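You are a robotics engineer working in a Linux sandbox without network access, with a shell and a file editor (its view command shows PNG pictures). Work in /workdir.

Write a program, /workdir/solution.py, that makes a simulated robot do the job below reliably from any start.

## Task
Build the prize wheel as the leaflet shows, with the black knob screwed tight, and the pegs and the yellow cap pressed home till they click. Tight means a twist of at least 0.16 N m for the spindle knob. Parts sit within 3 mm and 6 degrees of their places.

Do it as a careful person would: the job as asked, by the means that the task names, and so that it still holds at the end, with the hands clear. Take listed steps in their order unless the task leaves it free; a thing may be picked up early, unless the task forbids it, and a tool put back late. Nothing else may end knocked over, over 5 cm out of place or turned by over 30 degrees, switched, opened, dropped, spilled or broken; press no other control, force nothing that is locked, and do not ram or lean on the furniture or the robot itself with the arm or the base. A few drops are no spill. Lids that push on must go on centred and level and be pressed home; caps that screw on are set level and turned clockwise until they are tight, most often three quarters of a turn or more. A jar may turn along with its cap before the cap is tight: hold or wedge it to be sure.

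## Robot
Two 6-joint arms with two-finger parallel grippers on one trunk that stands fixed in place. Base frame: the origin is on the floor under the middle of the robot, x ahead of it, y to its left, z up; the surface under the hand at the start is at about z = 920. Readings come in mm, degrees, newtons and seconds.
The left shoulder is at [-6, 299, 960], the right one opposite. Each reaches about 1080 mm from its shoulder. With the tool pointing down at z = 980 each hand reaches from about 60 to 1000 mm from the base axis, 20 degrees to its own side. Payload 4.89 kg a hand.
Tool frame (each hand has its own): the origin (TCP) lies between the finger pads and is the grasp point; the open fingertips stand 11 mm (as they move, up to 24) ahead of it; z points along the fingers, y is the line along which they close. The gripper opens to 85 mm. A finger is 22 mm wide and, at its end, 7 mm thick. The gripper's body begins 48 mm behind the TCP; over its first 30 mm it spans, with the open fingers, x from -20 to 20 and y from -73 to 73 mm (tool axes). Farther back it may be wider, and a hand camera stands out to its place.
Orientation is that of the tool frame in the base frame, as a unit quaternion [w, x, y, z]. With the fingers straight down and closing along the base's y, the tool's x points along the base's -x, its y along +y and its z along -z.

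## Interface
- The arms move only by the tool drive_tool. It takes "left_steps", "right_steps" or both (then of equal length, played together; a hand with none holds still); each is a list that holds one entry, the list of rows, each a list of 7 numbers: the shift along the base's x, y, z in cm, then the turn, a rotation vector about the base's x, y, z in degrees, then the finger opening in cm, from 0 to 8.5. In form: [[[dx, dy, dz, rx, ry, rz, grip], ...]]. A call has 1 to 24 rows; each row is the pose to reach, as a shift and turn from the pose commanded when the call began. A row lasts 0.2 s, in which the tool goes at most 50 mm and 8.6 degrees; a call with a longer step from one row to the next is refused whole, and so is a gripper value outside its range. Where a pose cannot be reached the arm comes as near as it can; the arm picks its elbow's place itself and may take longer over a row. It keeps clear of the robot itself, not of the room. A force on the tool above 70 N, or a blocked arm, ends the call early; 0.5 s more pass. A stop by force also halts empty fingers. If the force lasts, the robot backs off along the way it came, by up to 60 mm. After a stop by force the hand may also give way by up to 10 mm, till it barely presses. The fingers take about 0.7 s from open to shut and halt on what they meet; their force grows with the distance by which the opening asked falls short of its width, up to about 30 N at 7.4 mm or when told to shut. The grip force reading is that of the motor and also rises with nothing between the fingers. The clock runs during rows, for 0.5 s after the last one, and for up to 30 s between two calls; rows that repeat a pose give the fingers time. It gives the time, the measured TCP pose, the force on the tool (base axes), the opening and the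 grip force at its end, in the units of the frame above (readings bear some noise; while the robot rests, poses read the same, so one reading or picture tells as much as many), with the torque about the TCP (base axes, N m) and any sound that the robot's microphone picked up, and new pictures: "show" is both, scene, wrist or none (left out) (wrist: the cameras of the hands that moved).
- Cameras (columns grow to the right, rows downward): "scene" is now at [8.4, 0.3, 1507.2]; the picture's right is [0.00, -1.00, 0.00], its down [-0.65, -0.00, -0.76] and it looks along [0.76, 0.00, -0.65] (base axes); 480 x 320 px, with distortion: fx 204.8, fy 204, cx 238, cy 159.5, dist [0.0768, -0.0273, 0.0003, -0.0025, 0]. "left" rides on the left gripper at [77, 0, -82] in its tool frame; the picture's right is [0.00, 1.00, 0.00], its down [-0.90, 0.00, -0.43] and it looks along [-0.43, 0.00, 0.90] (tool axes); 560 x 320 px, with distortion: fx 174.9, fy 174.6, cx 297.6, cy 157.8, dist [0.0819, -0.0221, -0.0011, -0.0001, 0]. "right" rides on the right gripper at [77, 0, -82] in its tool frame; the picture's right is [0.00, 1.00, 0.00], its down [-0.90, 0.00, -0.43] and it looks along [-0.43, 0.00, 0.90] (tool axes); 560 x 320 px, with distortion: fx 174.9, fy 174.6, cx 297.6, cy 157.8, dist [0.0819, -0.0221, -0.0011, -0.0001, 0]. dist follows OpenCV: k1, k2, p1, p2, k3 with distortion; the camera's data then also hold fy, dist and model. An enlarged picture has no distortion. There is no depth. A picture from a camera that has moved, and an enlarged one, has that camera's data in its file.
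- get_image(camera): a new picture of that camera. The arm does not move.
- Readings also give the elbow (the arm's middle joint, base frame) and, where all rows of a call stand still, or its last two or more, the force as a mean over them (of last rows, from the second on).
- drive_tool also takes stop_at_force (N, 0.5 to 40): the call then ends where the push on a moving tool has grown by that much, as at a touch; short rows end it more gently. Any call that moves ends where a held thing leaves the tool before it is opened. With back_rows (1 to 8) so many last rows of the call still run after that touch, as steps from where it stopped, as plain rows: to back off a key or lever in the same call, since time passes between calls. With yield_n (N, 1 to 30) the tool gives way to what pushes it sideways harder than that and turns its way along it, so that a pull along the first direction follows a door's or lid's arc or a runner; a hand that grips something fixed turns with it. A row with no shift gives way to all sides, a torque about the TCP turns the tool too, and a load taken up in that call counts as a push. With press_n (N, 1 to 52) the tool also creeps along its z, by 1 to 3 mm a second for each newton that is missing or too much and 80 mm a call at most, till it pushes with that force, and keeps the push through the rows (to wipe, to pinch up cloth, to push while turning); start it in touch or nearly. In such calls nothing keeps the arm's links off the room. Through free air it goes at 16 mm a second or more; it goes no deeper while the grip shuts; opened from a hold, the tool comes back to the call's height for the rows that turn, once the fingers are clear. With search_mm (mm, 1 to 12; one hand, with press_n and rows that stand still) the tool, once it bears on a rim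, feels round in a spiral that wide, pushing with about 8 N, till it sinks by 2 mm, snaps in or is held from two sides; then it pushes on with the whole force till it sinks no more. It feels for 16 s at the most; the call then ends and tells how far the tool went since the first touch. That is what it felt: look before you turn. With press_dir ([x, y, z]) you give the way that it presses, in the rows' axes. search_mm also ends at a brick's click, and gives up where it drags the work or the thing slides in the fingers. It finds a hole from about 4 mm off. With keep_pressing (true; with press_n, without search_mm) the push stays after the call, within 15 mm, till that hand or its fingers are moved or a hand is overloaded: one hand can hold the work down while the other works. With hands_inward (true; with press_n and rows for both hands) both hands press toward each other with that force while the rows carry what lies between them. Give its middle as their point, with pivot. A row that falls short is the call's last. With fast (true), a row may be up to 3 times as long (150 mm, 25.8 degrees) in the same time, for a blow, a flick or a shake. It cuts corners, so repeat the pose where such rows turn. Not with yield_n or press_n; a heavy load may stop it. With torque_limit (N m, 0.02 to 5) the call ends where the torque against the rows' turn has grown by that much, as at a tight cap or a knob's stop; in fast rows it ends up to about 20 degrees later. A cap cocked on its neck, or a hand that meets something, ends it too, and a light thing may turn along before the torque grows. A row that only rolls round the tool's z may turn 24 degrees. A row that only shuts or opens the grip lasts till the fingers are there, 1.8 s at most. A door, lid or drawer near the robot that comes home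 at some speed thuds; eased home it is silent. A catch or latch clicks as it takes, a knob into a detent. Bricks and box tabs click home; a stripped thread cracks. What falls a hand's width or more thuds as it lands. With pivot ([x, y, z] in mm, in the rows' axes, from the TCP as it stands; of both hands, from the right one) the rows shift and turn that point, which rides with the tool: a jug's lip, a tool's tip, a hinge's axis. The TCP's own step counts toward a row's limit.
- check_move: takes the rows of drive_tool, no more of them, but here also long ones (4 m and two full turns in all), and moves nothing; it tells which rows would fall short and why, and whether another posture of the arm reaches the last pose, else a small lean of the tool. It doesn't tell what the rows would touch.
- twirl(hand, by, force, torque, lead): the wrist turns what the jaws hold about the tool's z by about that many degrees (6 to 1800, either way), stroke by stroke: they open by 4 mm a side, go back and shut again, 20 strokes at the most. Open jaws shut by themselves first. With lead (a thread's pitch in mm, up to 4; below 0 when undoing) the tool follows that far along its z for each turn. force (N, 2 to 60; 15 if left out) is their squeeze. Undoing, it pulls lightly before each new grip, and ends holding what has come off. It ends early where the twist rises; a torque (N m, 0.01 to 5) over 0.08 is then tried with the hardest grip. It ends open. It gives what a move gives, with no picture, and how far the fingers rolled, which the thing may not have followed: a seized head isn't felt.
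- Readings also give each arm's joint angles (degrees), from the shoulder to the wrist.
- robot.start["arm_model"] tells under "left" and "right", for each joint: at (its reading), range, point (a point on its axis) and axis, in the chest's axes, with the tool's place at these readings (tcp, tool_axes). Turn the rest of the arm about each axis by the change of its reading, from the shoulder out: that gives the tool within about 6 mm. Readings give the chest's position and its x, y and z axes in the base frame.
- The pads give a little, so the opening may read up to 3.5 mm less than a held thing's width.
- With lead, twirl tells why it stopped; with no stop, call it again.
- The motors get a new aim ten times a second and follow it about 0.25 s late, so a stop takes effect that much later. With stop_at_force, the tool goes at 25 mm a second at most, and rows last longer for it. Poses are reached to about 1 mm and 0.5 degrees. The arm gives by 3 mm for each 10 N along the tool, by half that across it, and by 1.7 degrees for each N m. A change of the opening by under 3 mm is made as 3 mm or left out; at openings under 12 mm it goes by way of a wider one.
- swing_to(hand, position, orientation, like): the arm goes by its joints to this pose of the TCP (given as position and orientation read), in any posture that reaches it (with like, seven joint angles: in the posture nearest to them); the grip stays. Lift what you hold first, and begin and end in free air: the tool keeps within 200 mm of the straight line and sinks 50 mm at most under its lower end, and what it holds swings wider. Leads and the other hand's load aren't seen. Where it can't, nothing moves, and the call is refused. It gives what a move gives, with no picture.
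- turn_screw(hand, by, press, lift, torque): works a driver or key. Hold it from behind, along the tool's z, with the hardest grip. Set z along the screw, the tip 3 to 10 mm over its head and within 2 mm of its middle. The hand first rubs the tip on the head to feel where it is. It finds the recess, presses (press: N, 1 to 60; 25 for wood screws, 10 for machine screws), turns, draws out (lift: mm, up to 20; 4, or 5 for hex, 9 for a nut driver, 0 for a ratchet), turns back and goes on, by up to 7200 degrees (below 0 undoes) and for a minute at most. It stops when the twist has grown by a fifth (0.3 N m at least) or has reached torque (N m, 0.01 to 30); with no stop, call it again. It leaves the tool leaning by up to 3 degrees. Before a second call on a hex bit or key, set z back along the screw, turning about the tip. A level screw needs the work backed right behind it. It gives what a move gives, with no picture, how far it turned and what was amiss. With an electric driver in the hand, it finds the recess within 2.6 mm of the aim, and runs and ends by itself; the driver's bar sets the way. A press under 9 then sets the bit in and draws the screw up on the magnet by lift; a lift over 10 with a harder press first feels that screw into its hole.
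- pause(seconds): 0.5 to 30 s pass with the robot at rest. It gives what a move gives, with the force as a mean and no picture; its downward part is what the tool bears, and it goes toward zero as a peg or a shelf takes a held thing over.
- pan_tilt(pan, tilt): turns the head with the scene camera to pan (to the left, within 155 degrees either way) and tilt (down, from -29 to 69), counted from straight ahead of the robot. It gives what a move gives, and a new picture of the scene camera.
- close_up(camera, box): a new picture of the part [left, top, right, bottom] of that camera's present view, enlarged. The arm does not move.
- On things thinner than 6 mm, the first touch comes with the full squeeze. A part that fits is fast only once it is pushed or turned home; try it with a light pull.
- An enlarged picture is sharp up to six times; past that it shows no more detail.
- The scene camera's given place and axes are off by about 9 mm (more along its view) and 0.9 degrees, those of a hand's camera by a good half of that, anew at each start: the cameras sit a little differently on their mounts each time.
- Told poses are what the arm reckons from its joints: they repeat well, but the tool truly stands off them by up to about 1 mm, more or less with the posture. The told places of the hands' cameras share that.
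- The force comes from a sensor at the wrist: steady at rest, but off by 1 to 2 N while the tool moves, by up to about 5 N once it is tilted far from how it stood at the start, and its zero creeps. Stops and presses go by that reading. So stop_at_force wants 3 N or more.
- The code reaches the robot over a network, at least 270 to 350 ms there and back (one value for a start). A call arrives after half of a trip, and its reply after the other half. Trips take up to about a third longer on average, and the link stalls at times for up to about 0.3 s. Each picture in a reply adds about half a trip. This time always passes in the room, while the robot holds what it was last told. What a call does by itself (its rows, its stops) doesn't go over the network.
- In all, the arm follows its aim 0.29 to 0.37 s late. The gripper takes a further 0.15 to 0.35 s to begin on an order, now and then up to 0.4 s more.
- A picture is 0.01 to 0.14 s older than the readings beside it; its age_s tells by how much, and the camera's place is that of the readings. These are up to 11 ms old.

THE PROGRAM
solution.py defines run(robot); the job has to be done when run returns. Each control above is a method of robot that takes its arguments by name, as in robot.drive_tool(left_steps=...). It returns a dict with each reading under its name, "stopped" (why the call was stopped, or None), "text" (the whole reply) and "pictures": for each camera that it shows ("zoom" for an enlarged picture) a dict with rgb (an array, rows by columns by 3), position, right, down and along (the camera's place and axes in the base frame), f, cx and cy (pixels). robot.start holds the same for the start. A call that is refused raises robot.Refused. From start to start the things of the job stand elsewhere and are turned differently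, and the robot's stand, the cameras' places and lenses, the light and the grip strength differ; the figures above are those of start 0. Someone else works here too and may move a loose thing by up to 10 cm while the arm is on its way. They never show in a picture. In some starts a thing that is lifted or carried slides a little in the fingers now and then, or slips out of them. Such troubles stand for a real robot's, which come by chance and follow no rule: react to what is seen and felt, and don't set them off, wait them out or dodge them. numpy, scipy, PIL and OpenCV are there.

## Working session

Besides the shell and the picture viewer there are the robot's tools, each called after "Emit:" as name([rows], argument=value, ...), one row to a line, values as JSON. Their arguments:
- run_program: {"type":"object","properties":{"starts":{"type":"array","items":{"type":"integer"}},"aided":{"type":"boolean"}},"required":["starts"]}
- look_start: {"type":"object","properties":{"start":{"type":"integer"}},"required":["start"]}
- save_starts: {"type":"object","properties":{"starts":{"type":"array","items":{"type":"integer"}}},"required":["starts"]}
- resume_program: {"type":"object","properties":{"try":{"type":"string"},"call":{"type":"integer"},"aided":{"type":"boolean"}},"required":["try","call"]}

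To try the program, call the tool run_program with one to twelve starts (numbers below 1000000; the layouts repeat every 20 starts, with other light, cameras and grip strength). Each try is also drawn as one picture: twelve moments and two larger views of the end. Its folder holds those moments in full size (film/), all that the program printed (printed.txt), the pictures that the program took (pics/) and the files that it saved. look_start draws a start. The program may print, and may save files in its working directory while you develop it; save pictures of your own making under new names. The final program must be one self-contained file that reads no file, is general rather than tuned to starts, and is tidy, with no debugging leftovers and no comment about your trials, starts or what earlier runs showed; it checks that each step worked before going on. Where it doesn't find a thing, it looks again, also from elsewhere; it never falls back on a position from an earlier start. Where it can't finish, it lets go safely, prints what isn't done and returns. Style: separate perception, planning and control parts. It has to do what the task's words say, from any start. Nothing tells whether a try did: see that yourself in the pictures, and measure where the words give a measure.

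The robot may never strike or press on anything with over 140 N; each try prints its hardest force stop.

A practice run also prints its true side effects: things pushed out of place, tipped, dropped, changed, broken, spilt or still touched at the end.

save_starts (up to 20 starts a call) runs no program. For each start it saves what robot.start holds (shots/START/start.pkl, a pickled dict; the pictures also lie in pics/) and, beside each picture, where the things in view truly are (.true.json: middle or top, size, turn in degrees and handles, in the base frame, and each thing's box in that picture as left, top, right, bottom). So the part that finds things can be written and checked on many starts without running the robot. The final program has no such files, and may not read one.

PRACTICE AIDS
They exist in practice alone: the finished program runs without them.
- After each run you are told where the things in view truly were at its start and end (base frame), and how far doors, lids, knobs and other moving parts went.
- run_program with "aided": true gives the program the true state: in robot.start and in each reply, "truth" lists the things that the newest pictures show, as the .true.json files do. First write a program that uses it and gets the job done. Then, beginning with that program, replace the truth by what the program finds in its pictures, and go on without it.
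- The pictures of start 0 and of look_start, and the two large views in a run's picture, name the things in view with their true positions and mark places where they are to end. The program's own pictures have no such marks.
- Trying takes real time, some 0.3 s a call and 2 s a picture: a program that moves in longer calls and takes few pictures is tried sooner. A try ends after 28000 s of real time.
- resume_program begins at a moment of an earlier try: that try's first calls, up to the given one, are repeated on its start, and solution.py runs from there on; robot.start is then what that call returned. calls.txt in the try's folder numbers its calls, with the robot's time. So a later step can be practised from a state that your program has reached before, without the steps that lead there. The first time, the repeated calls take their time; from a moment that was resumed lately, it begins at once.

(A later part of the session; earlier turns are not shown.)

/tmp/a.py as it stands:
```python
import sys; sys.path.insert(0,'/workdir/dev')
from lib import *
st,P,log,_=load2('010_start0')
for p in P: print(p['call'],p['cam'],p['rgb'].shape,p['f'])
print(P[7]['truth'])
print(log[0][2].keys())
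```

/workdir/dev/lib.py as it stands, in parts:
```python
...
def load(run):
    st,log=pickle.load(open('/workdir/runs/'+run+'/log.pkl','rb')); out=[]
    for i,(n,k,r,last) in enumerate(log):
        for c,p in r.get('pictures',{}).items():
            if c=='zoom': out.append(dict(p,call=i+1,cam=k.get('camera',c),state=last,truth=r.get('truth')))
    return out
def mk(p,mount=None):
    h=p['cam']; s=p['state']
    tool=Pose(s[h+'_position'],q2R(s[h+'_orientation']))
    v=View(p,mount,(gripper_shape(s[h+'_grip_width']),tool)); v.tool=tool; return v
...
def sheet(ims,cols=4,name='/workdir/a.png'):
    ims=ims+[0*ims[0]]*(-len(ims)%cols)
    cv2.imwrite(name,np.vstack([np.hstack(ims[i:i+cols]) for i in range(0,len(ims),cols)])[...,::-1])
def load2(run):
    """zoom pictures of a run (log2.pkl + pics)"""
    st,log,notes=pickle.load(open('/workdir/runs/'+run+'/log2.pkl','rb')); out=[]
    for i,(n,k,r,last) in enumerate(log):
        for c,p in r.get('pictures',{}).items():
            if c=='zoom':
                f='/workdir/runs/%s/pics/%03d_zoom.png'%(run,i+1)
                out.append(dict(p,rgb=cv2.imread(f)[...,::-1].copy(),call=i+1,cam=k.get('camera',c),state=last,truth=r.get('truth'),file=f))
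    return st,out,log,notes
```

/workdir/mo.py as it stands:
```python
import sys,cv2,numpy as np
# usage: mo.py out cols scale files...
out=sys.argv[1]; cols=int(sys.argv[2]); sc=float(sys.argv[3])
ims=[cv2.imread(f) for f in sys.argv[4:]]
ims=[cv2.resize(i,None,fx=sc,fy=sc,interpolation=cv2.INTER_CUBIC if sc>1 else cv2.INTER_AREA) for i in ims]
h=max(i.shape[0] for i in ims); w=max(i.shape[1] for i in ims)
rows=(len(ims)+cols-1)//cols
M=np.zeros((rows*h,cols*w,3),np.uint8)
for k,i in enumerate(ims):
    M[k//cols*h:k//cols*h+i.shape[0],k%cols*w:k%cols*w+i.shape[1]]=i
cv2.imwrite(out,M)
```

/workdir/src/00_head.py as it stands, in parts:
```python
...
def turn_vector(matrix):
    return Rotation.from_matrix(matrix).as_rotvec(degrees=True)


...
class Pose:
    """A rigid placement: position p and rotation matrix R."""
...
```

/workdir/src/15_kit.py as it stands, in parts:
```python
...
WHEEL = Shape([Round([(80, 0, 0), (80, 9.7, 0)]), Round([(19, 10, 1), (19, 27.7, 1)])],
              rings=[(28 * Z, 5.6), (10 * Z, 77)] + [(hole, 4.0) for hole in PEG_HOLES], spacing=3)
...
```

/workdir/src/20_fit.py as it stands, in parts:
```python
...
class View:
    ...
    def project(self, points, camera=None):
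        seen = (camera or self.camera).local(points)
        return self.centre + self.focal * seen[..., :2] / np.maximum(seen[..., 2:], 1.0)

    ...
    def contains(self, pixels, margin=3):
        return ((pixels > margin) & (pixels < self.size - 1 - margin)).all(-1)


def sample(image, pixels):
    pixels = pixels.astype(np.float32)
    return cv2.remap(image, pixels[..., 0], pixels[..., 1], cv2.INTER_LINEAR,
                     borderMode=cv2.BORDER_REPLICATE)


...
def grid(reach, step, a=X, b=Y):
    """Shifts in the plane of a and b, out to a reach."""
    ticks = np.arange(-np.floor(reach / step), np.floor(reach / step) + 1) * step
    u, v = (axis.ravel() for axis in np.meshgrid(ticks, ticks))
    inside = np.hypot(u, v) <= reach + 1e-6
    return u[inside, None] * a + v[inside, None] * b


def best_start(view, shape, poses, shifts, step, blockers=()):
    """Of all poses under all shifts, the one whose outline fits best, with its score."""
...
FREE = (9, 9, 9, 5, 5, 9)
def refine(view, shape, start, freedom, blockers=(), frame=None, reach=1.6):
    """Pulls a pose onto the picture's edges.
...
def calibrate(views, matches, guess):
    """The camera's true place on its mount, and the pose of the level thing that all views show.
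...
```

View /workdir/a.png

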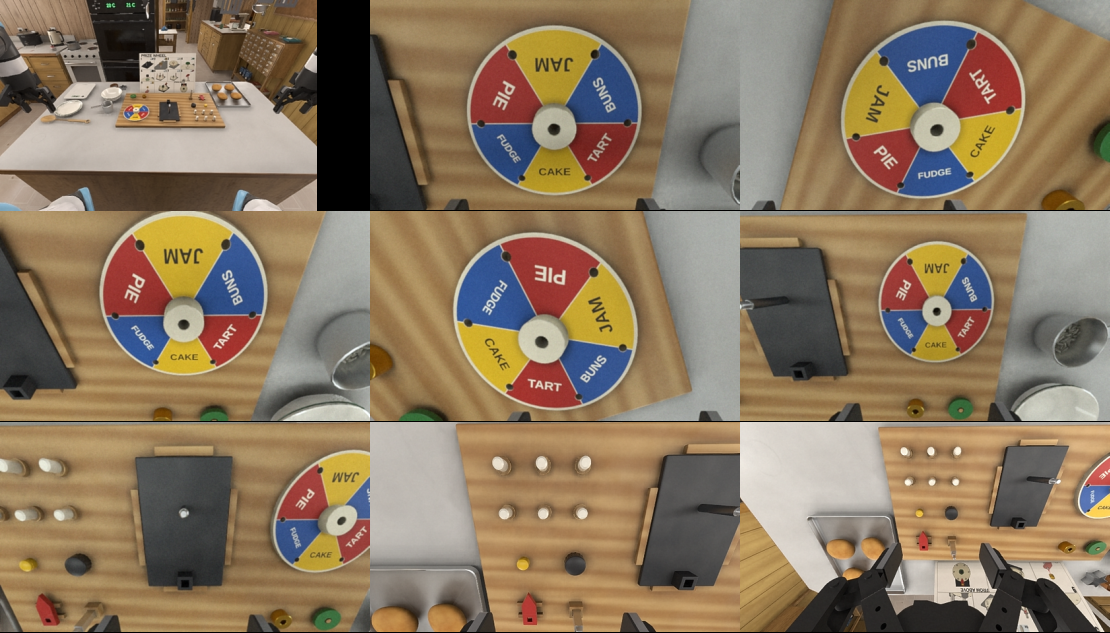

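```bash
cd /workdir && python - <<'EOF'
s=open('dev/lib.py').read()
s=s.replace("""open('/workdir/runs/'+run+'/log2.pkl','rb')); out=[]
""","""open('/workdir/runs/'+run+'/log2.pkl','rb')); out=[]
    files=sorted(glob.glob('/workdir/runs/%s/pics/*_zoom.png'%run),key=lambda f:int(f.split('/')[-1].split('_')[0]))
""").replace("f='/workdir/runs/%s/pics/%03d_zoom.png'%(run,i+1)","f=files[len(out)]")
open('dev/lib.py','w').write(s)
EOF
python /tmp/a.py; R=runs/010_start; python mo.py a.png 4 0.6 $(for s in 0 1 2 4 5 8 10 11 12 14 16 19; do ls $R$s/pics/*_zoom.png | sed -n 7p; done);  python mo.py b.png 4 0.7 $(for s in 0 1 2 4 5 8 10 11 12 14 16 19; do ls $R$s/pics/*_zoom.png | sed -n 1p; done)
```

```text
4 scene (320, 480, 3) 211.1
6 left (318, 560, 3) 360.4
8 left (318, 560, 3) 362.2
10 left (318, 560, 3) 344.5
12 left (318, 560, 3) 362.2
14 left (318, 560, 3) 277.8
16 left (318, 560, 3) 279.1
19 right (318, 560, 3) 280.6
20 right (318, 560, 3) 172.2
[{'name': 'brass bearing', 'centre': [828.0, 122.0, 950.0], 'size': [30.0, 30.0, 20.0], 'yaw': -90.0, 'tilt': 0, 'foot_top_z': [940.0, 960.0]}, {'name': 'painted wheel', 'centre': [658.0, 157.0, 954.0], 'size': [160.0, 160.0, 28.0], 'yaw': -90.0, 'tilt': 0, 'foot_top_z': [940.0, 968.0]}, {'name': 'hub plate', 'centre': [828.0, 202.0, 952.0], 'size': [44.0, 44.0, 8.0], 'yaw': -90.0, 'tilt': 0, 'foot_top_z': [948.0, 956.0]}, {'name': 'pointer post', 'centre': [808.0, -208.0, 980.0], 'size': [12.0, 12.0, 80.0], 'yaw': -90.0, 'tilt': 0, 'foot_top_z': [940.0, 1020.0]}, {'name': 'pointer arrow', 'centre': [804.0, -288.0, 953.0], 'size': [24.0, 62.0, 10.0], 'yaw': -90.0, 'tilt': 0, 'foot_top_z': [948.0, 958.0]}, {'name': 'wheel peg', 'centre': [593.0, -208.0, 956.0], 'size': [13.0, 13.0, 32.0], 'yaw': -90.0, 'tilt': 0, 'foot_top_z':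 [940.0, 972.0]}, {'name': 'wheel peg', 'centre': [593.0, -258.0, 956.0], 'size': [13.0, 13.0, 32.0], 'yaw': -90.0, 'tilt': 0, 'foot_top_z': [940.0, 972.0]}, {'name': 'wheel peg', 'centre': [593.0, -308.0, 956.0], 'size': [13.0, 13.0, 32.0], 'yaw': -90.0, 'tilt': 0, 'foot_top_z': [940.0, 972.0]}, {'name': 'wheel peg', 'centre': [648.0, -208.0, 956.0], 'size': [13.0, 13.0, 32.0], 'yaw': -90.0, 'tilt': 0, 'foot_top_z': [940.0, 972.0]}, {'name': 'wheel peg', 'centre': [648.0, -258.0, 956.0], 'size': [13.0, 13.0, 32.0], 'yaw': -90.0, 'tilt': 0, 'foot_top_z': [940.0, 972.0]}, {'name': 'wheel peg', 'centre': [648.0, -308.0, 956.0], 'size': [13.0, 13.0, 32.0], 'yaw': -90.0, 'tilt': 0, 'foot_top_z': [940.0, 972.0]}, {'name': 'spindle knob', 'centre': [723.0, -213.0, 951.0], 'size': [32.0, 32.0, 23.0], 'yaw': -90.0, 'tilt': 0, 'foot_top_z': [940.0, 963.0]}, {'name': 'pointer cap', 'centre': [723.0, -293.0, 948.0], 'size': [18.0, 18.0, 17.0], 'yaw': -90.0, 'tilt': 0, 'foot_top_z': [940.0, 957.0]}, {'name': 'wheel plinth', 'centre': [672.0, -48.0, 980.0], 'size': [120.0, 178.0, 81.0], 'yaw': -90.0, 'tilt': 0, 'foot_top_z': [940.0, 1021.0]}, {'name': 'prize wheel board', 'centre': [718.0, -48.0, 939.0], 'size': [630.0, 340.0, 38.0], 'yaw': -90.0, 'tilt': 0, 'foot_top_z': [920.0, 958.0]}, {'name': 'dinner bun', 'centre': [840.0, -445.0, 942.0], 'corners': [[806.0, -463.0, 942.0], [862.0, -474.0, 933.0], [869.0, -418.0, 945.0], [815.0, -418.0, 947.0]], 'top_z': 964.0}]
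dict_keys(['stopped', 'text', 't', 'left_position', 'left_orientation', 'left_contact_force', 'left_moment', 'left_grip_width', 'left_grip_force', 'left_joint angles', 'left_elbow', 'right_position', 'right_orientation', 'right_contact_force', 'right_moment', 'right_grip_width', 'right_grip_force', 'right_joint angles', 'right_elbow', "left joints allow a turn about the tool's z of", 'chest position', 'chest axes', 'head pan, tilt', 'truth', 'pictures'])
```

View /workdir/a.png

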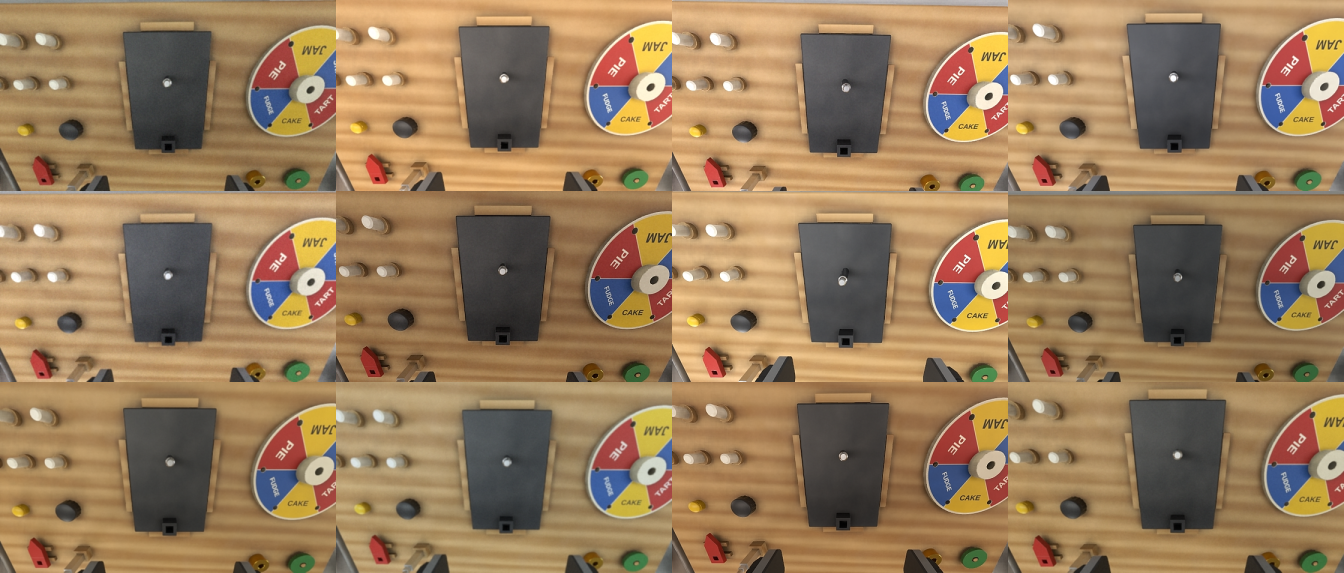

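View /workdir/b.png

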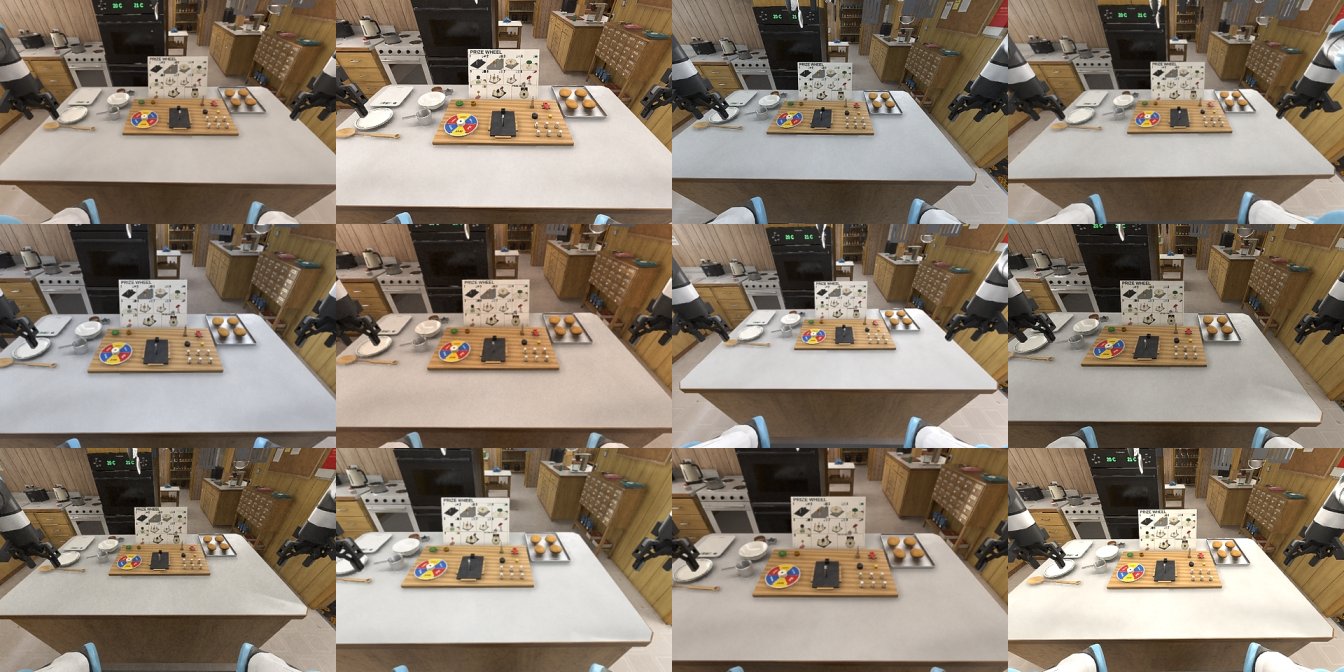

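```bash
cd /workdir && cat > dev/t2.py <<'EOF'
from lib import *
import time
S=[0,1,2,4,5,8,10,11,12,14,16,19]
res={}
for s in S:
    st,P,log,_=load2('010_start%d'%s)
    W=np.array([t['centre'] for t in st['truth'] if t['name']=='painted wheel'][0],float); W[2]=940
    views=[mk(p) for p in P[1:5]]; ms=[]
    for v in views:
        a,sc=best_start(v,WHEEL,[Pose(W+dz*Z) for dz in (-8,0,8)],grid(14,2),2)
        m=refine(v,WHEEL,a,FREE,reach=5); m=refine(v,WHEEL,m.pose,FREE); ms.append(m)
    mount,pose,err=calibrate(views,ms,Pose(W))
    res[s]=mount
    print(s,[round(m.support,2) for m in ms],mount.p.round(2),turn_vector(mount.R).round(2),(pose.p-W).round(2),turn_vector(pose.R).round(2),round(err,2))
pickle.dump({s:(m.p,m.R) for s,m in res.items()},open('/tmp/mounts.pkl','wb'))
ims=[]
for s in S:
    st,P,log,_=load2('010_start%d'%s)
    W=np.array([t['centre'] for t in st['truth'] if t['name']=='painted wheel'][0],float); W[2]=940
    v=mk(P[7]); c=v.project(W+[130,-400,20]); k=3.2
    M=np.array([[k,0,220-k*c[0]],[0,k,150-k*c[1]]]); ims.append(cv2.warpAffine(v.rgb,M,(440,300),flags=cv2.INTER_CUBIC))
sheet(ims,3)
EOF
cd dev && python t2.py
```

```text
0 [0.89, 0.89, 0.91, 0.96] [ 2.42  0.32 -6.87] [ 0.37 -0.19  0.33] [ 0.39  0.93 -1.5 ] [ 0.03  0.01 -0.31] 0.26
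1 [0.9, 0.91, 0.96, 0.91] [ 1.05  3.34 -2.59] [ 0.01 -0.17  0.19] [ 0.26  0.36 -0.25] [-0.09 -0.03 -0.08] 0.16
2 [0.99, 0.99, 0.96, 0.97] [-4.82 -7.72 -2.49] [ 0.05  0.16 -0.28] [-1.36  0.48 -1.24] [ 0.05 -0.01 -0.19] 0.13
4 [0.95, 0.92, 0.97, 0.96] [2.74 1.84 4.3 ] [-0.24  0.01  0.19] [-0.35  0.21 -1.34] [-0.02 -0.04 -0.07] 0.22
5 [0.84, 0.85, 0.85, 0.87] [-2.33 -0.9  -6.97] [-0.14  0.14  0.66] [ 0.24 -0.77 -1.51] [-0.14 -0.02 -0.18] 0.11
8 [0.99, 0.99, 0.98, 0.99] [ 1.58 -1.72  6.92] [-0.17 -0.   -0.07] [ 0.72  0.3  -1.24] [-0.04 -0.09 -0.07] 0.33
10 [0.99, 0.99, 0.97, 0.99] [-2.4   0.71 -2.57] [ 0.04 -0.35 -0.51] [-0.05  1.1  -1.12] [ 0.02 -0.09 -0.04] 0.17
11 [0.99, 0.96, 0.94, 0.96] [-0.73 -5.55 -7.02] [-0.46 -0.26 -0.07] [ 1.06  0.17 -1.25] [-0.05 -0.05 -0.01] 0.19
12 [0.86, 0.87, 0.95, 0.89] [-0.28 -1.05  4.79] [ 0.03 -0.01 -0.17] [ 0.93  0.31 -0.86] [-0.   -0.   -0.11] 0.17
14 [0.82, 0.83, 0.84, 0.84] [-0.59  0.93 -3.73] [-0.5  -0.53 -0.16] [ 1.15  0.64 -1.85] [-0.06  0.02  0.06] 0.12
16 [0.99, 0.99, 0.99, 0.97] [-0.72  5.48 -0.04] [-0.35 -0.27 -0.11] [-0.68  0.9  -1.63] [-0.06 -0.06 -0.04] 0.3
19 [0.87, 0.9, 0.87, 0.9] [ 0.38  3.65 11.31] [-0.18 -0.16  0.13] [-0.12  0.6  -1.43] [-0.03 -0.1  -0.2 ] 0.13
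```

View /workdir/a.png

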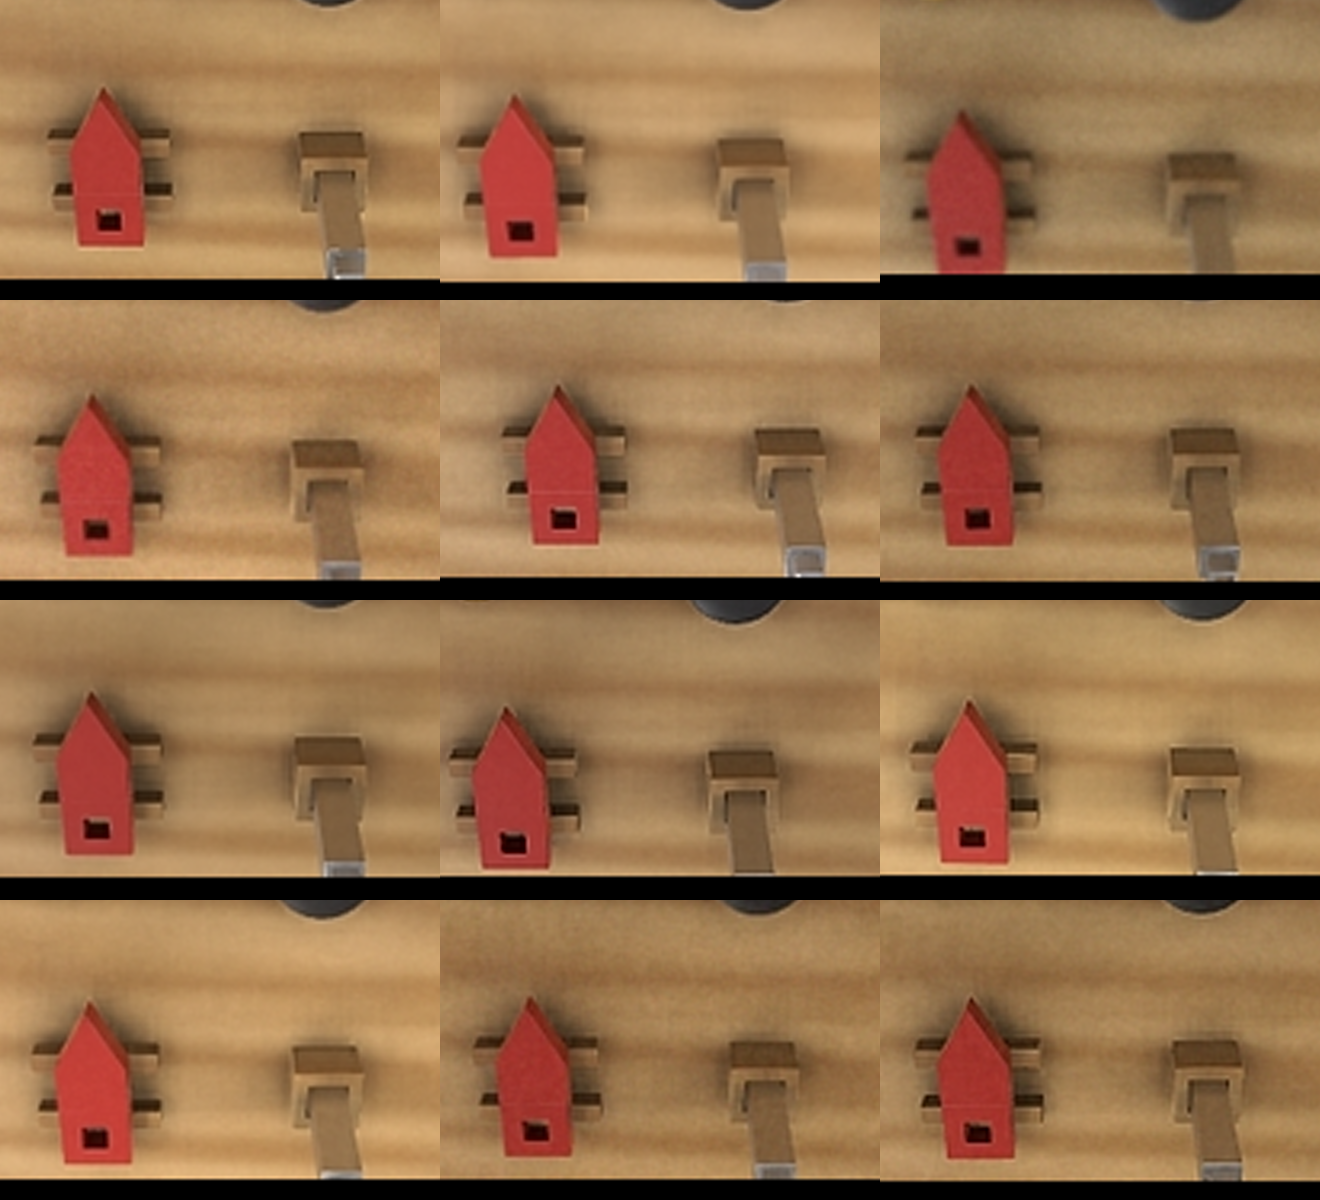

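```bash
cd /workdir && cat > dev/t3.py <<'EOF'
from lib import *
S=[0,1,2,4,5,8,10,11,12,14,16,19]
M=pickle.load(open('/tmp/mounts.pkl','rb'))
np.set_printoptions(precision=2,suppress=True,linewidth=200)
def tone(rgb):
    l=np.log(cv2.GaussianBlur(rgb.astype(np.float32),(0,0),.8)+6)
    return np.stack([l[...,0]-l[...,1],l[...,2]-l[...,1],l[...,1]],-1)
rows={}
for s in S:
    st,P,log,_=load2('010_start%d'%s)
    W=np.array([t['centre'] for t in st['truth'] if t['name']=='painted wheel'][0],float); W[2]=940
    woods=[]
    for i in range(1,9):
        t=tone(P[i]['rgb']); m=(t[...,0]>.05)&(t[...,0]<.45)&(t[...,1]<-.15)&(t[...,1]>-.7); woods.append(np.median(t[m],0))
    print(s,woods[0],woods[4],woods[5],woods[6],woods[7])
    for i,pts in ((6,dict(cap=[(65,-450,16)],knob=[(65,-370,22)],peg=[(-10,-365,32)],pegside=[(-10,-371.5+13,20)],plinth=[(10,-180,12)],arrow=[(146,-445,18)],post=[(150,-365,80)])),(5,dict(brass=[(170+10,-35,20)],brass2=[(170-10,-35,20)],brassside=[(155,-35,10)],green=[(170,58,16)],yellow=[(60,0,10)],blue=[(-30,52,10)],red=[(-30,-52,10)],hub=[(0,12,28)],table=[(-50,135,-20)]))):
        v=mk(P[i],Pose(*M[s])); t=tone(v.rgb)-woods[i-1]
        for k,p in pts.items():
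            px=v.project(W+np.array(p,float))
            if v.contains(px).all(): rows.setdefault(k,[]).append(sample(t,px[None])[0,0])
for k,r in rows.items():
    r=np.array(r); print(k,len(r),np.median(r,0),r.min(0),r.max(0))
EOF
cd dev && python t3.py; cd ..; R=runs/010_start; python mo.py a.png 2 1.25 $(for s in 0 5 14 19; do ls $R$s/pics/*_zoom.png | sed -n '6p;9p'; done)
```

```text
0 [ 0.2  -0.36  4.76] [ 0.2  -0.37  4.84] [ 0.2  -0.36  4.9 ] [ 0.24 -0.37  4.93] [ 0.23 -0.37  5.01]
1 [ 0.25 -0.37  5.1 ] [ 0.25 -0.39  5.05] [ 0.25 -0.38  5.11] [ 0.22 -0.32  5.02] [ 0.21 -0.32  5.02]
2 [ 0.22 -0.32  5.01] [ 0.23 -0.33  5.06] [ 0.22 -0.33  5.11] [ 0.2  -0.33  4.86] [ 0.19 -0.33  4.85]
4 [ 0.2 -0.3  5. ] [ 0.2  -0.31  5.08] [ 0.2  -0.31  5.06] [ 0.25 -0.36  4.95] [ 0.24 -0.36  4.92]
5 [ 0.2  -0.29  4.97] [ 0.19 -0.3   5.1 ] [ 0.19 -0.3   5.06] [ 0.22 -0.32  4.93] [ 0.22 -0.33  4.81]
8 [ 0.26 -0.36  4.74] [ 0.26 -0.38  4.74] [ 0.26 -0.38  4.77] [ 0.23 -0.35  4.84] [ 0.22 -0.36  4.7 ]
10 [ 0.21 -0.33  5.06] [ 0.21 -0.35  5.08] [ 0.21 -0.34  5.13] [ 0.23 -0.36  4.88] [ 0.23 -0.36  4.92]
11 [ 0.2  -0.34  4.83] [ 0.21 -0.36  4.81] [ 0.2  -0.35  4.83] [ 0.23 -0.34  4.86] [ 0.22 -0.34  4.85]
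12 [ 0.22 -0.39  4.83] [ 0.22 -0.41  4.78] [ 0.22 -0.4   4.92] [ 0.22 -0.39  5.  ] [ 0.22 -0.39  4.83]
14 [ 0.15 -0.31  5.05] [ 0.15 -0.32  5.09] [ 0.15 -0.32  5.  ] [ 0.23 -0.37  5.03] [ 0.23 -0.37  5.03]
16 [ 0.27 -0.39  4.9 ] [ 0.27 -0.4   4.9 ] [ 0.27 -0.4   4.85] [ 0.25 -0.39  4.82] [ 0.25 -0.39  4.78]
19 [ 0.2  -0.36  5.02] [ 0.2  -0.38  4.97] [ 0.2  -0.37  4.92] [ 0.24 -0.39  4.87] [ 0.24 -0.39  4.85]
cap 12 [-0.03 -0.81  0.31] [-0.11 -0.91  0.28] [-0.02 -0.61  0.33]
knob 12 [-0.2   0.34 -0.72] [-0.21  0.33 -0.76] [-0.18  0.35 -0.68]
peg 12 [-0.2   0.31  0.5 ] [-0.25  0.29  0.43] [-0.19  0.34  0.56]
pegside 12 [-0.12  0.21  0.08] [-0.15  0.17 -0.03] [-0.1   0.24  0.24]
plinth 12 [-0.22  0.36 -0.69] [-0.24  0.34 -0.73] [-0.21  0.37 -0.66]
arrow 12 [ 0.79  0.25 -0.76] [ 0.73  0.21 -0.82] [ 0.86  0.27 -0.63]
brass 9 [ 0.07 -0.62 -0.35] [ 0.05 -0.74 -0.37] [ 0.08 -0.52 -0.3 ]
brass2 12 [ 0.05 -0.61 -0.33] [ 0.04 -0.71 -0.41] [ 0.07 -0.45 -0.28]
brassside 12 [ 0.28 -1.3  -0.61] [ 0.25 -1.37 -0.63] [ 0.29 -1.18 -0.58]
green 12 [-0.82 -0.22 -0.14] [-0.85 -0.24 -0.15] [-0.81 -0.21 -0.12]
yellow 12 [-0.02 -0.86  0.2 ] [-0.03 -0.92  0.16] [-0.01 -0.81  0.25]
blue 12 [-0.58  0.85 -0.39] [-0.65  0.81 -0.44] [-0.56  0.87 -0.33]
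red 12 [ 0.69  0.29 -0.65] [ 0.65  0.27 -0.68] [ 0.73  0.3  -0.62]
hub 12 [-0.18  0.25  0.42] [-0.19  0.23  0.38] [-0.17  0.26  0.51]
table 12 [-0.2   0.33  0.27] [-0.21  0.32  0.24] [-0.19  0.34  0.31]
```

View /workdir/a.png

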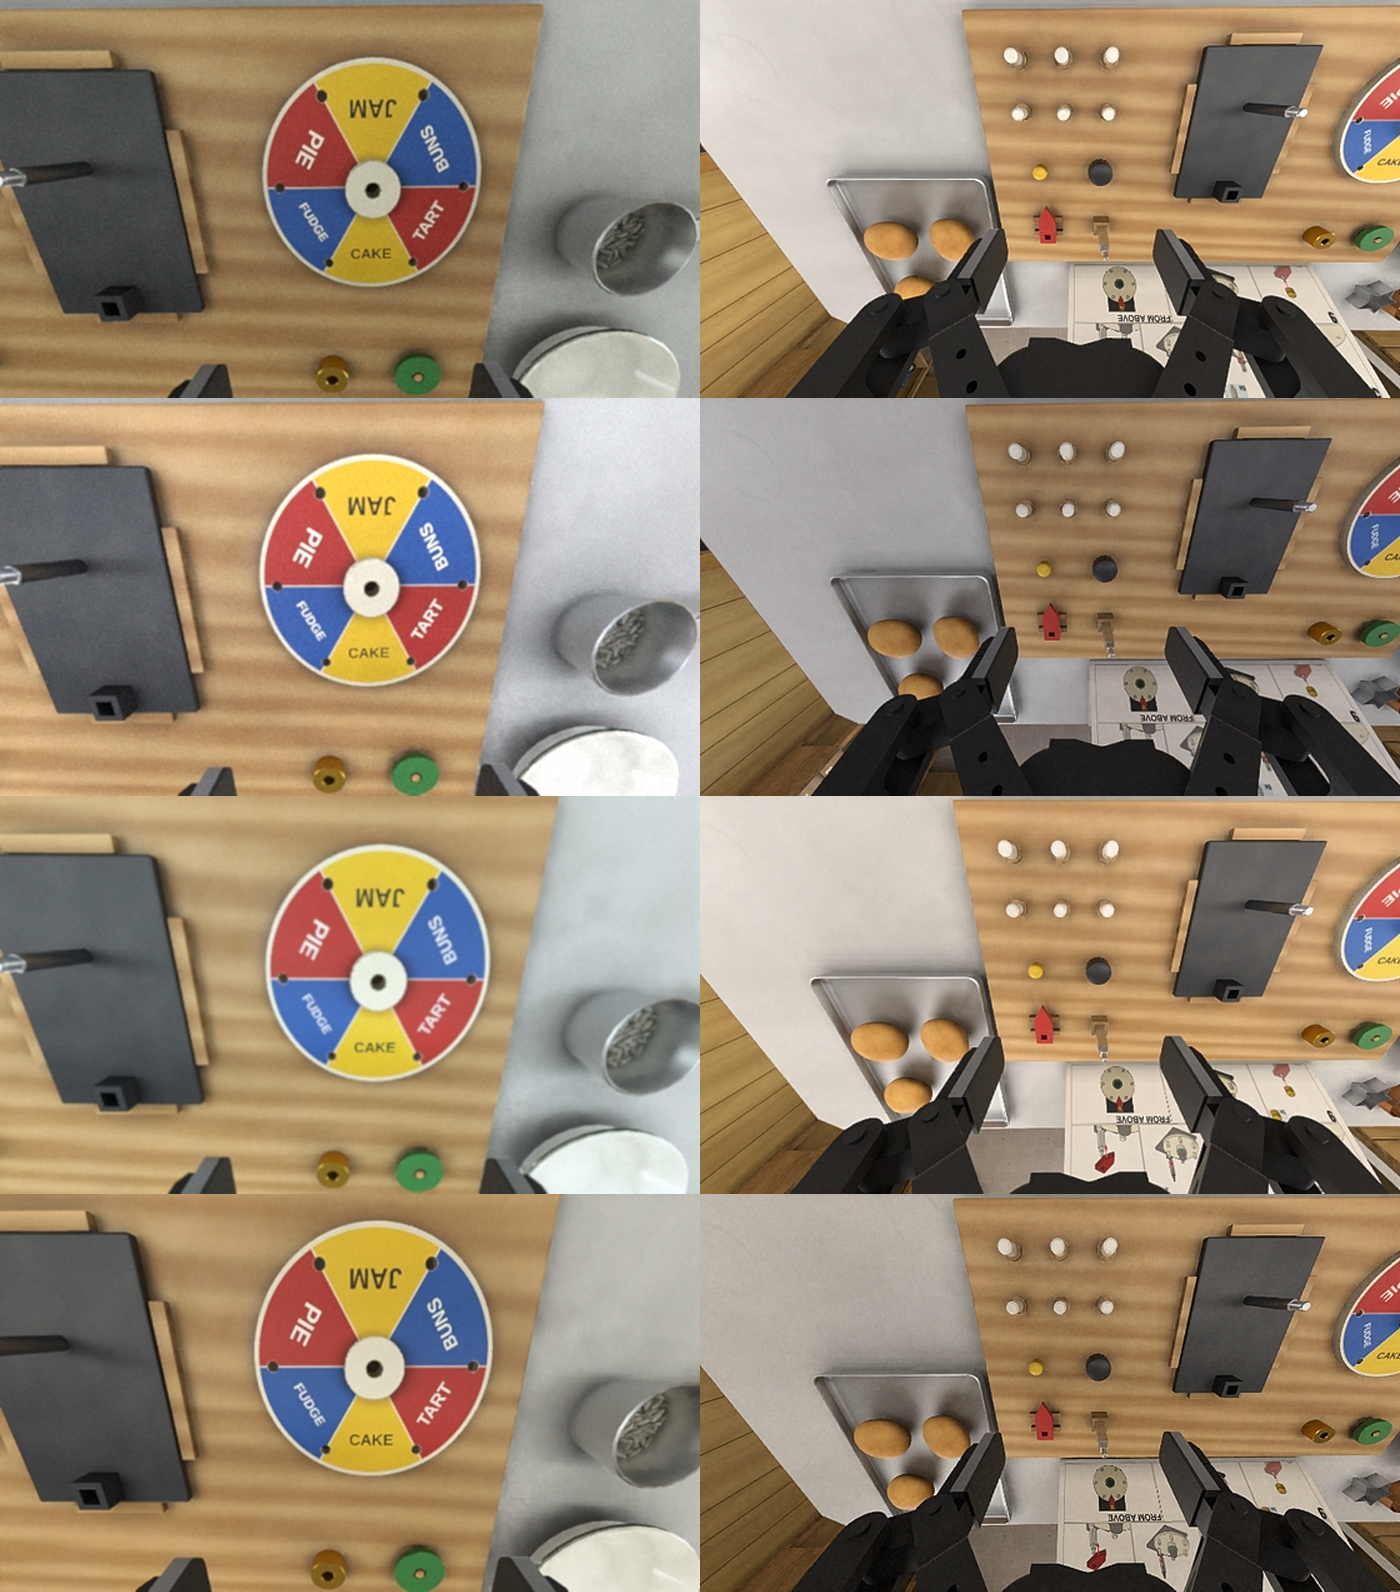

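```bash
cd /workdir && cat > /tmp/a.py <<'EOF'
import pickle,glob,numpy as np
np.set_printoptions(precision=1,suppress=True,linewidth=200)
for run in ('008_start3','009_start6'):
    st,log=pickle.load(open('/workdir/runs/'+run+'/log.pkl','rb'))
    keys=set(); stops=set()
    for i,(n,k,r,last) in enumerate(log):
        keys|=set(r); stops.add(str(r.get('stopped'))[:150])
        if 'heard' in r.get('text',''): print(run,i+1,{a:b for a,b in r.items() if 'heard' in a or 'sound' in a},[l for l in r['text'].split('\n') if 'heard' in l])
    print(keys); 
    for s in list(stops)[:12]: print('   ',s)
EOF
python /tmp/a.py; cat dev/e4.py dev/base.py
```

```text
008_start3 58 {'heard': 'snap'} ['heard: snap']
{'t', 'left_orientation', 'strokes', '1.63 times; it has an f, cx and cy of its own', 'heard', 'the right tool went since the first touch', 'right_orientation', 'right_mean force', 'fingers rolled', 'right_contact_force', 'right_position', 'right_moment', 'right_joint angles', 'head pan, tilt', 'left_mean force', '2.93 times; it has an f, cx and cy of its own', 'right_grip_width', 'right_elbow', 'left_grip_width', 'chest axes', 'left_contact_force', "right joints allow a turn about the tool's z of", 'right_grip_force', 'chest position', 'truth', 'left_elbow', 'left_moment', 'stopped in row 1 (right hand)', 'stopped in row 13 (right hand)', 'text', 'left_grip_force', 'left_position', 'taken', 'left_joint angles', 'pictures', 'stopped'}
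    stopped in row 1 (right hand): the force on the tool changed by as much as was asked; the commanded pose now lies on the row's line, as far along as t
    None
    stopped in row 13 (right hand): the torque grew by the amount asked; the commanded pose is now the measured one
    the twist at the wrist rose to the torque asked for
009_start6 62 {'heard': 'snap'} ['heard: snap']
{"left joints allow a turn about the tool's z of", 't', 'left_orientation', 'heard', 'the right tool went since the first touch', 'right_orientation', 'right_mean force', '3.58 times; it has an f, cx and cy of its own', 'right_contact_force', 'right_position', 'right_moment', 'right_joint angles', 'head pan, tilt', 'left_mean force', 'right_grip_width', 'right_elbow', 'left_grip_width', 'chest axes', 'left_contact_force', "right joints allow a turn about the tool's z of", 'right_grip_force', '3.56 times; it has an f, cx and cy of its own', 'chest position', 'truth', 'left_elbow', '3.57 times; it has an f, cx and cy of its own', 'left_moment', 'stopped in row 1 (right hand)', 'stopped in row 3 (right hand)', 'text', 'left_grip_force', 'left_position', 'taken', 'left_joint angles', 'pictures', '1.49 times; it has an f, cx and cy of its own', 'stopped'}
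    None
    stopped in row 1 (right hand): the force on the tool changed by as much as was asked; the commanded pose now lies on the row's line, as far along as t
    stopped in row 3 (right hand): it sank and bears again, or is held from two sides; the commanded pose is now the measured one
def roll(g,h,deg,dz=0,**k):
    n=int(np.ceil(abs(deg)/23))
    rows=[[0,0,dz/10*i/n,0,0,deg*i/n,g.grip[h]/10] for i in range(1,n+1)]
    return g.call('drive_tool',**{h+'_steps':[rows]},**k)
def run(robot):
    g=Rig(robot); h='right'; g.grip[h]=0
    W=np.array([608,307.]); S=W+[-15,-205]
    j=lambda: g.last[h+'_joint angles'][6]
    print(j())
    r=roll(g,h,-120,-.4,torque_limit=.12); g.say(h,'roll'); print(j())
    for i in range(9):
        g.move(h,grip=42); 
        roll(g,h,300 ); g.say(h,'back'); print(j())
        g.move(h,grip=0); g.say(h,'shut')
        r=roll(g,h,-300,-1.05,torque_limit=.12); g.say(h,'roll'); print(j())
        if r['stopped']: break
    look(g,h,'knob')
    g.call('pause',seconds=.5); g.say(h,'pause')
    g.move(h,grip=42); roll(g,h,-(j()-30)*np.sign(1)); print(j())
    r=g.call('twirl',hand=h,by=90,force=30,torque=0.28,lead=1.25); g.say(h,'twirl')
    look(g,h,'knob')
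    g.move(h,grip=50); g.move(h,[*S,1090]); g.move(h,R=ori(0)); g.zoom(h,[*S,982],100); print(tr(g.log[-1][2],'painted'))
    for k,(a,xy) in enumerate([(-90,W+[-65,-365]),(210,W+[-10,-365])]):
        name='peg'
        pick(g,h,name,xy,954,13,up=1080,openw=35)
        off=954+tip(13)-940
        H=S+68*np.array([np.cos(np.radians(a)),np.sin(np.radians(a))])
        over(g,h,name,[*H,986+off])
        g.move(h,[*H,970+off],stop_at_force=5); g.say(h,'insert'); look(g,h,name)
        if k==0:
            for n in (10,20,30,40):
                r=g.move(h,hold=4,press_n=n); g.say(h,'press%d'%n); print(tr(g.call('get_image',camera=h),'peg','painted')[:2])
        else:
            r=g.move(h,hold=2,press_n=35,search_mm=3); g.say(h,'search');look(g,h,name)
        g.move(h,grip=30); g.move(h,[*H,1080]); look(g,h,name)
    g.save()
import numpy as np, cv2, pickle
from scipy.spatial.transform import Rotation as Rot
DOWN=np.diag([-1.,1,-1])
def Rz(a): return Rot.from_euler('z',a,degrees=True).as_matrix()
def Ry(a): return Rot.from_euler('y',a,degrees=True).as_matrix()
def Rx(a): return Rot.from_euler('x',a,degrees=True).as_matrix()
def ori(yaw=0,tilt=0): return Rz(yaw)@Ry(-tilt)@DOWN
def q2R(q): return Rot.from_quat([q[1],q[2],q[3],q[0]]).as_matrix()
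class Rig:
    def __init__(s,robot):
        s.r=robot; s.last=robot.start; s.log=[]
        s.grip={h:min(85,robot.start[h+'_grip_width']) for h in('left','right')}
    def call(s,name,**k):
        r=getattr(s.r,name)(**k)
        if 'left_position' in r: s.last=r
        s.log.append((name,k,r,{a:b for a,b in s.last.items() if a not in('pictures','text','truth')}))
        return r
    def pos(s,h): return np.array(s.last[h+'_position'],float)
    def rot(s,h): return q2R(s.last[h+'_orientation'])
    def move(s,h,p=None,R=None,grip=None,step=40,hold=0,**k):
        p0=s.pos(h);R0=s.rot(h)
        d=np.zeros(3) if p is None else np.array(p,float)-p0
        w=np.zeros(3) if R is None else Rot.from_matrix(R@R0.T).as_rotvec(degrees=True)
        if grip is not None: s.grip[h]=grip
        n=int(max(1,np.ceil(np.linalg.norm(d)/step),np.ceil(np.linalg.norm(w)/8)))
        calls=(n+hold+23)//24; n=(n+calls-1)//calls
        for c in range(calls):
            rows=[[*(d/10*i/n/calls),*(w*i/n/calls),s.grip[h]/10] for i in range(1,n+1)]
            if c==calls-1: rows+=[rows[-1]]*hold
            r=s.call('drive_tool',**{h+'_steps':[[[float(v) for v in x] for x in rows]]},**k)
            if r['stopped']: break
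        return r
    def say(s,h,tag,r=None):
        r=r or s.last
        extra=[l for l in r['text'].split('\n') if not l.startswith(("left_","right_","chest","head","t:","left joints","right joints","stopped"))]
        print(len(s.log),tag,'t',r['t'],'p',r[h+'_position'],'F',r[h+'_contact_force'],'M',r[h+'_moment'],'w',r[h+'_grip_width'],r[h+'_grip_force'],(r["stopped"] or "")[:110],extra)
    def pic(s,cam): return s.call('get_image',camera=cam)['pictures'][cam]
    def camera(s,h):
        T=s.rot(h)
        return dict(f=174.9,cx=297.6,cy=157.8,dist=[.0819,-.0221],position=s.pos(h)+T@[77,0,-81],right=T@[0,1,0],down=T@[-.903,0,-.43],along=T@[-.43,0,.903])
    def zoom(s,h,P,half=40):
        c=s.camera(h); d=np.array(P)-c['position']
        u=np.array([d@c['right'],d@c['down']])/(d@c['along']); r2=u@u
        u=u*(1+c['dist'][0]*r2+c['dist'][1]*r2*r2)*c['f']+[c['cx'],c['cy']]
        hw=half*560/320
        x=np.clip(u[0],hw,560-hw);y=np.clip(u[1],half,320-half)
        return s.call('close_up',camera=h,box=[int(x-hw),int(y-half),int(x+hw),int(y+half)])
    def save(s,name='log.pkl'): pickle.dump((s.r.start,s.log),open(name,'wb'))
```

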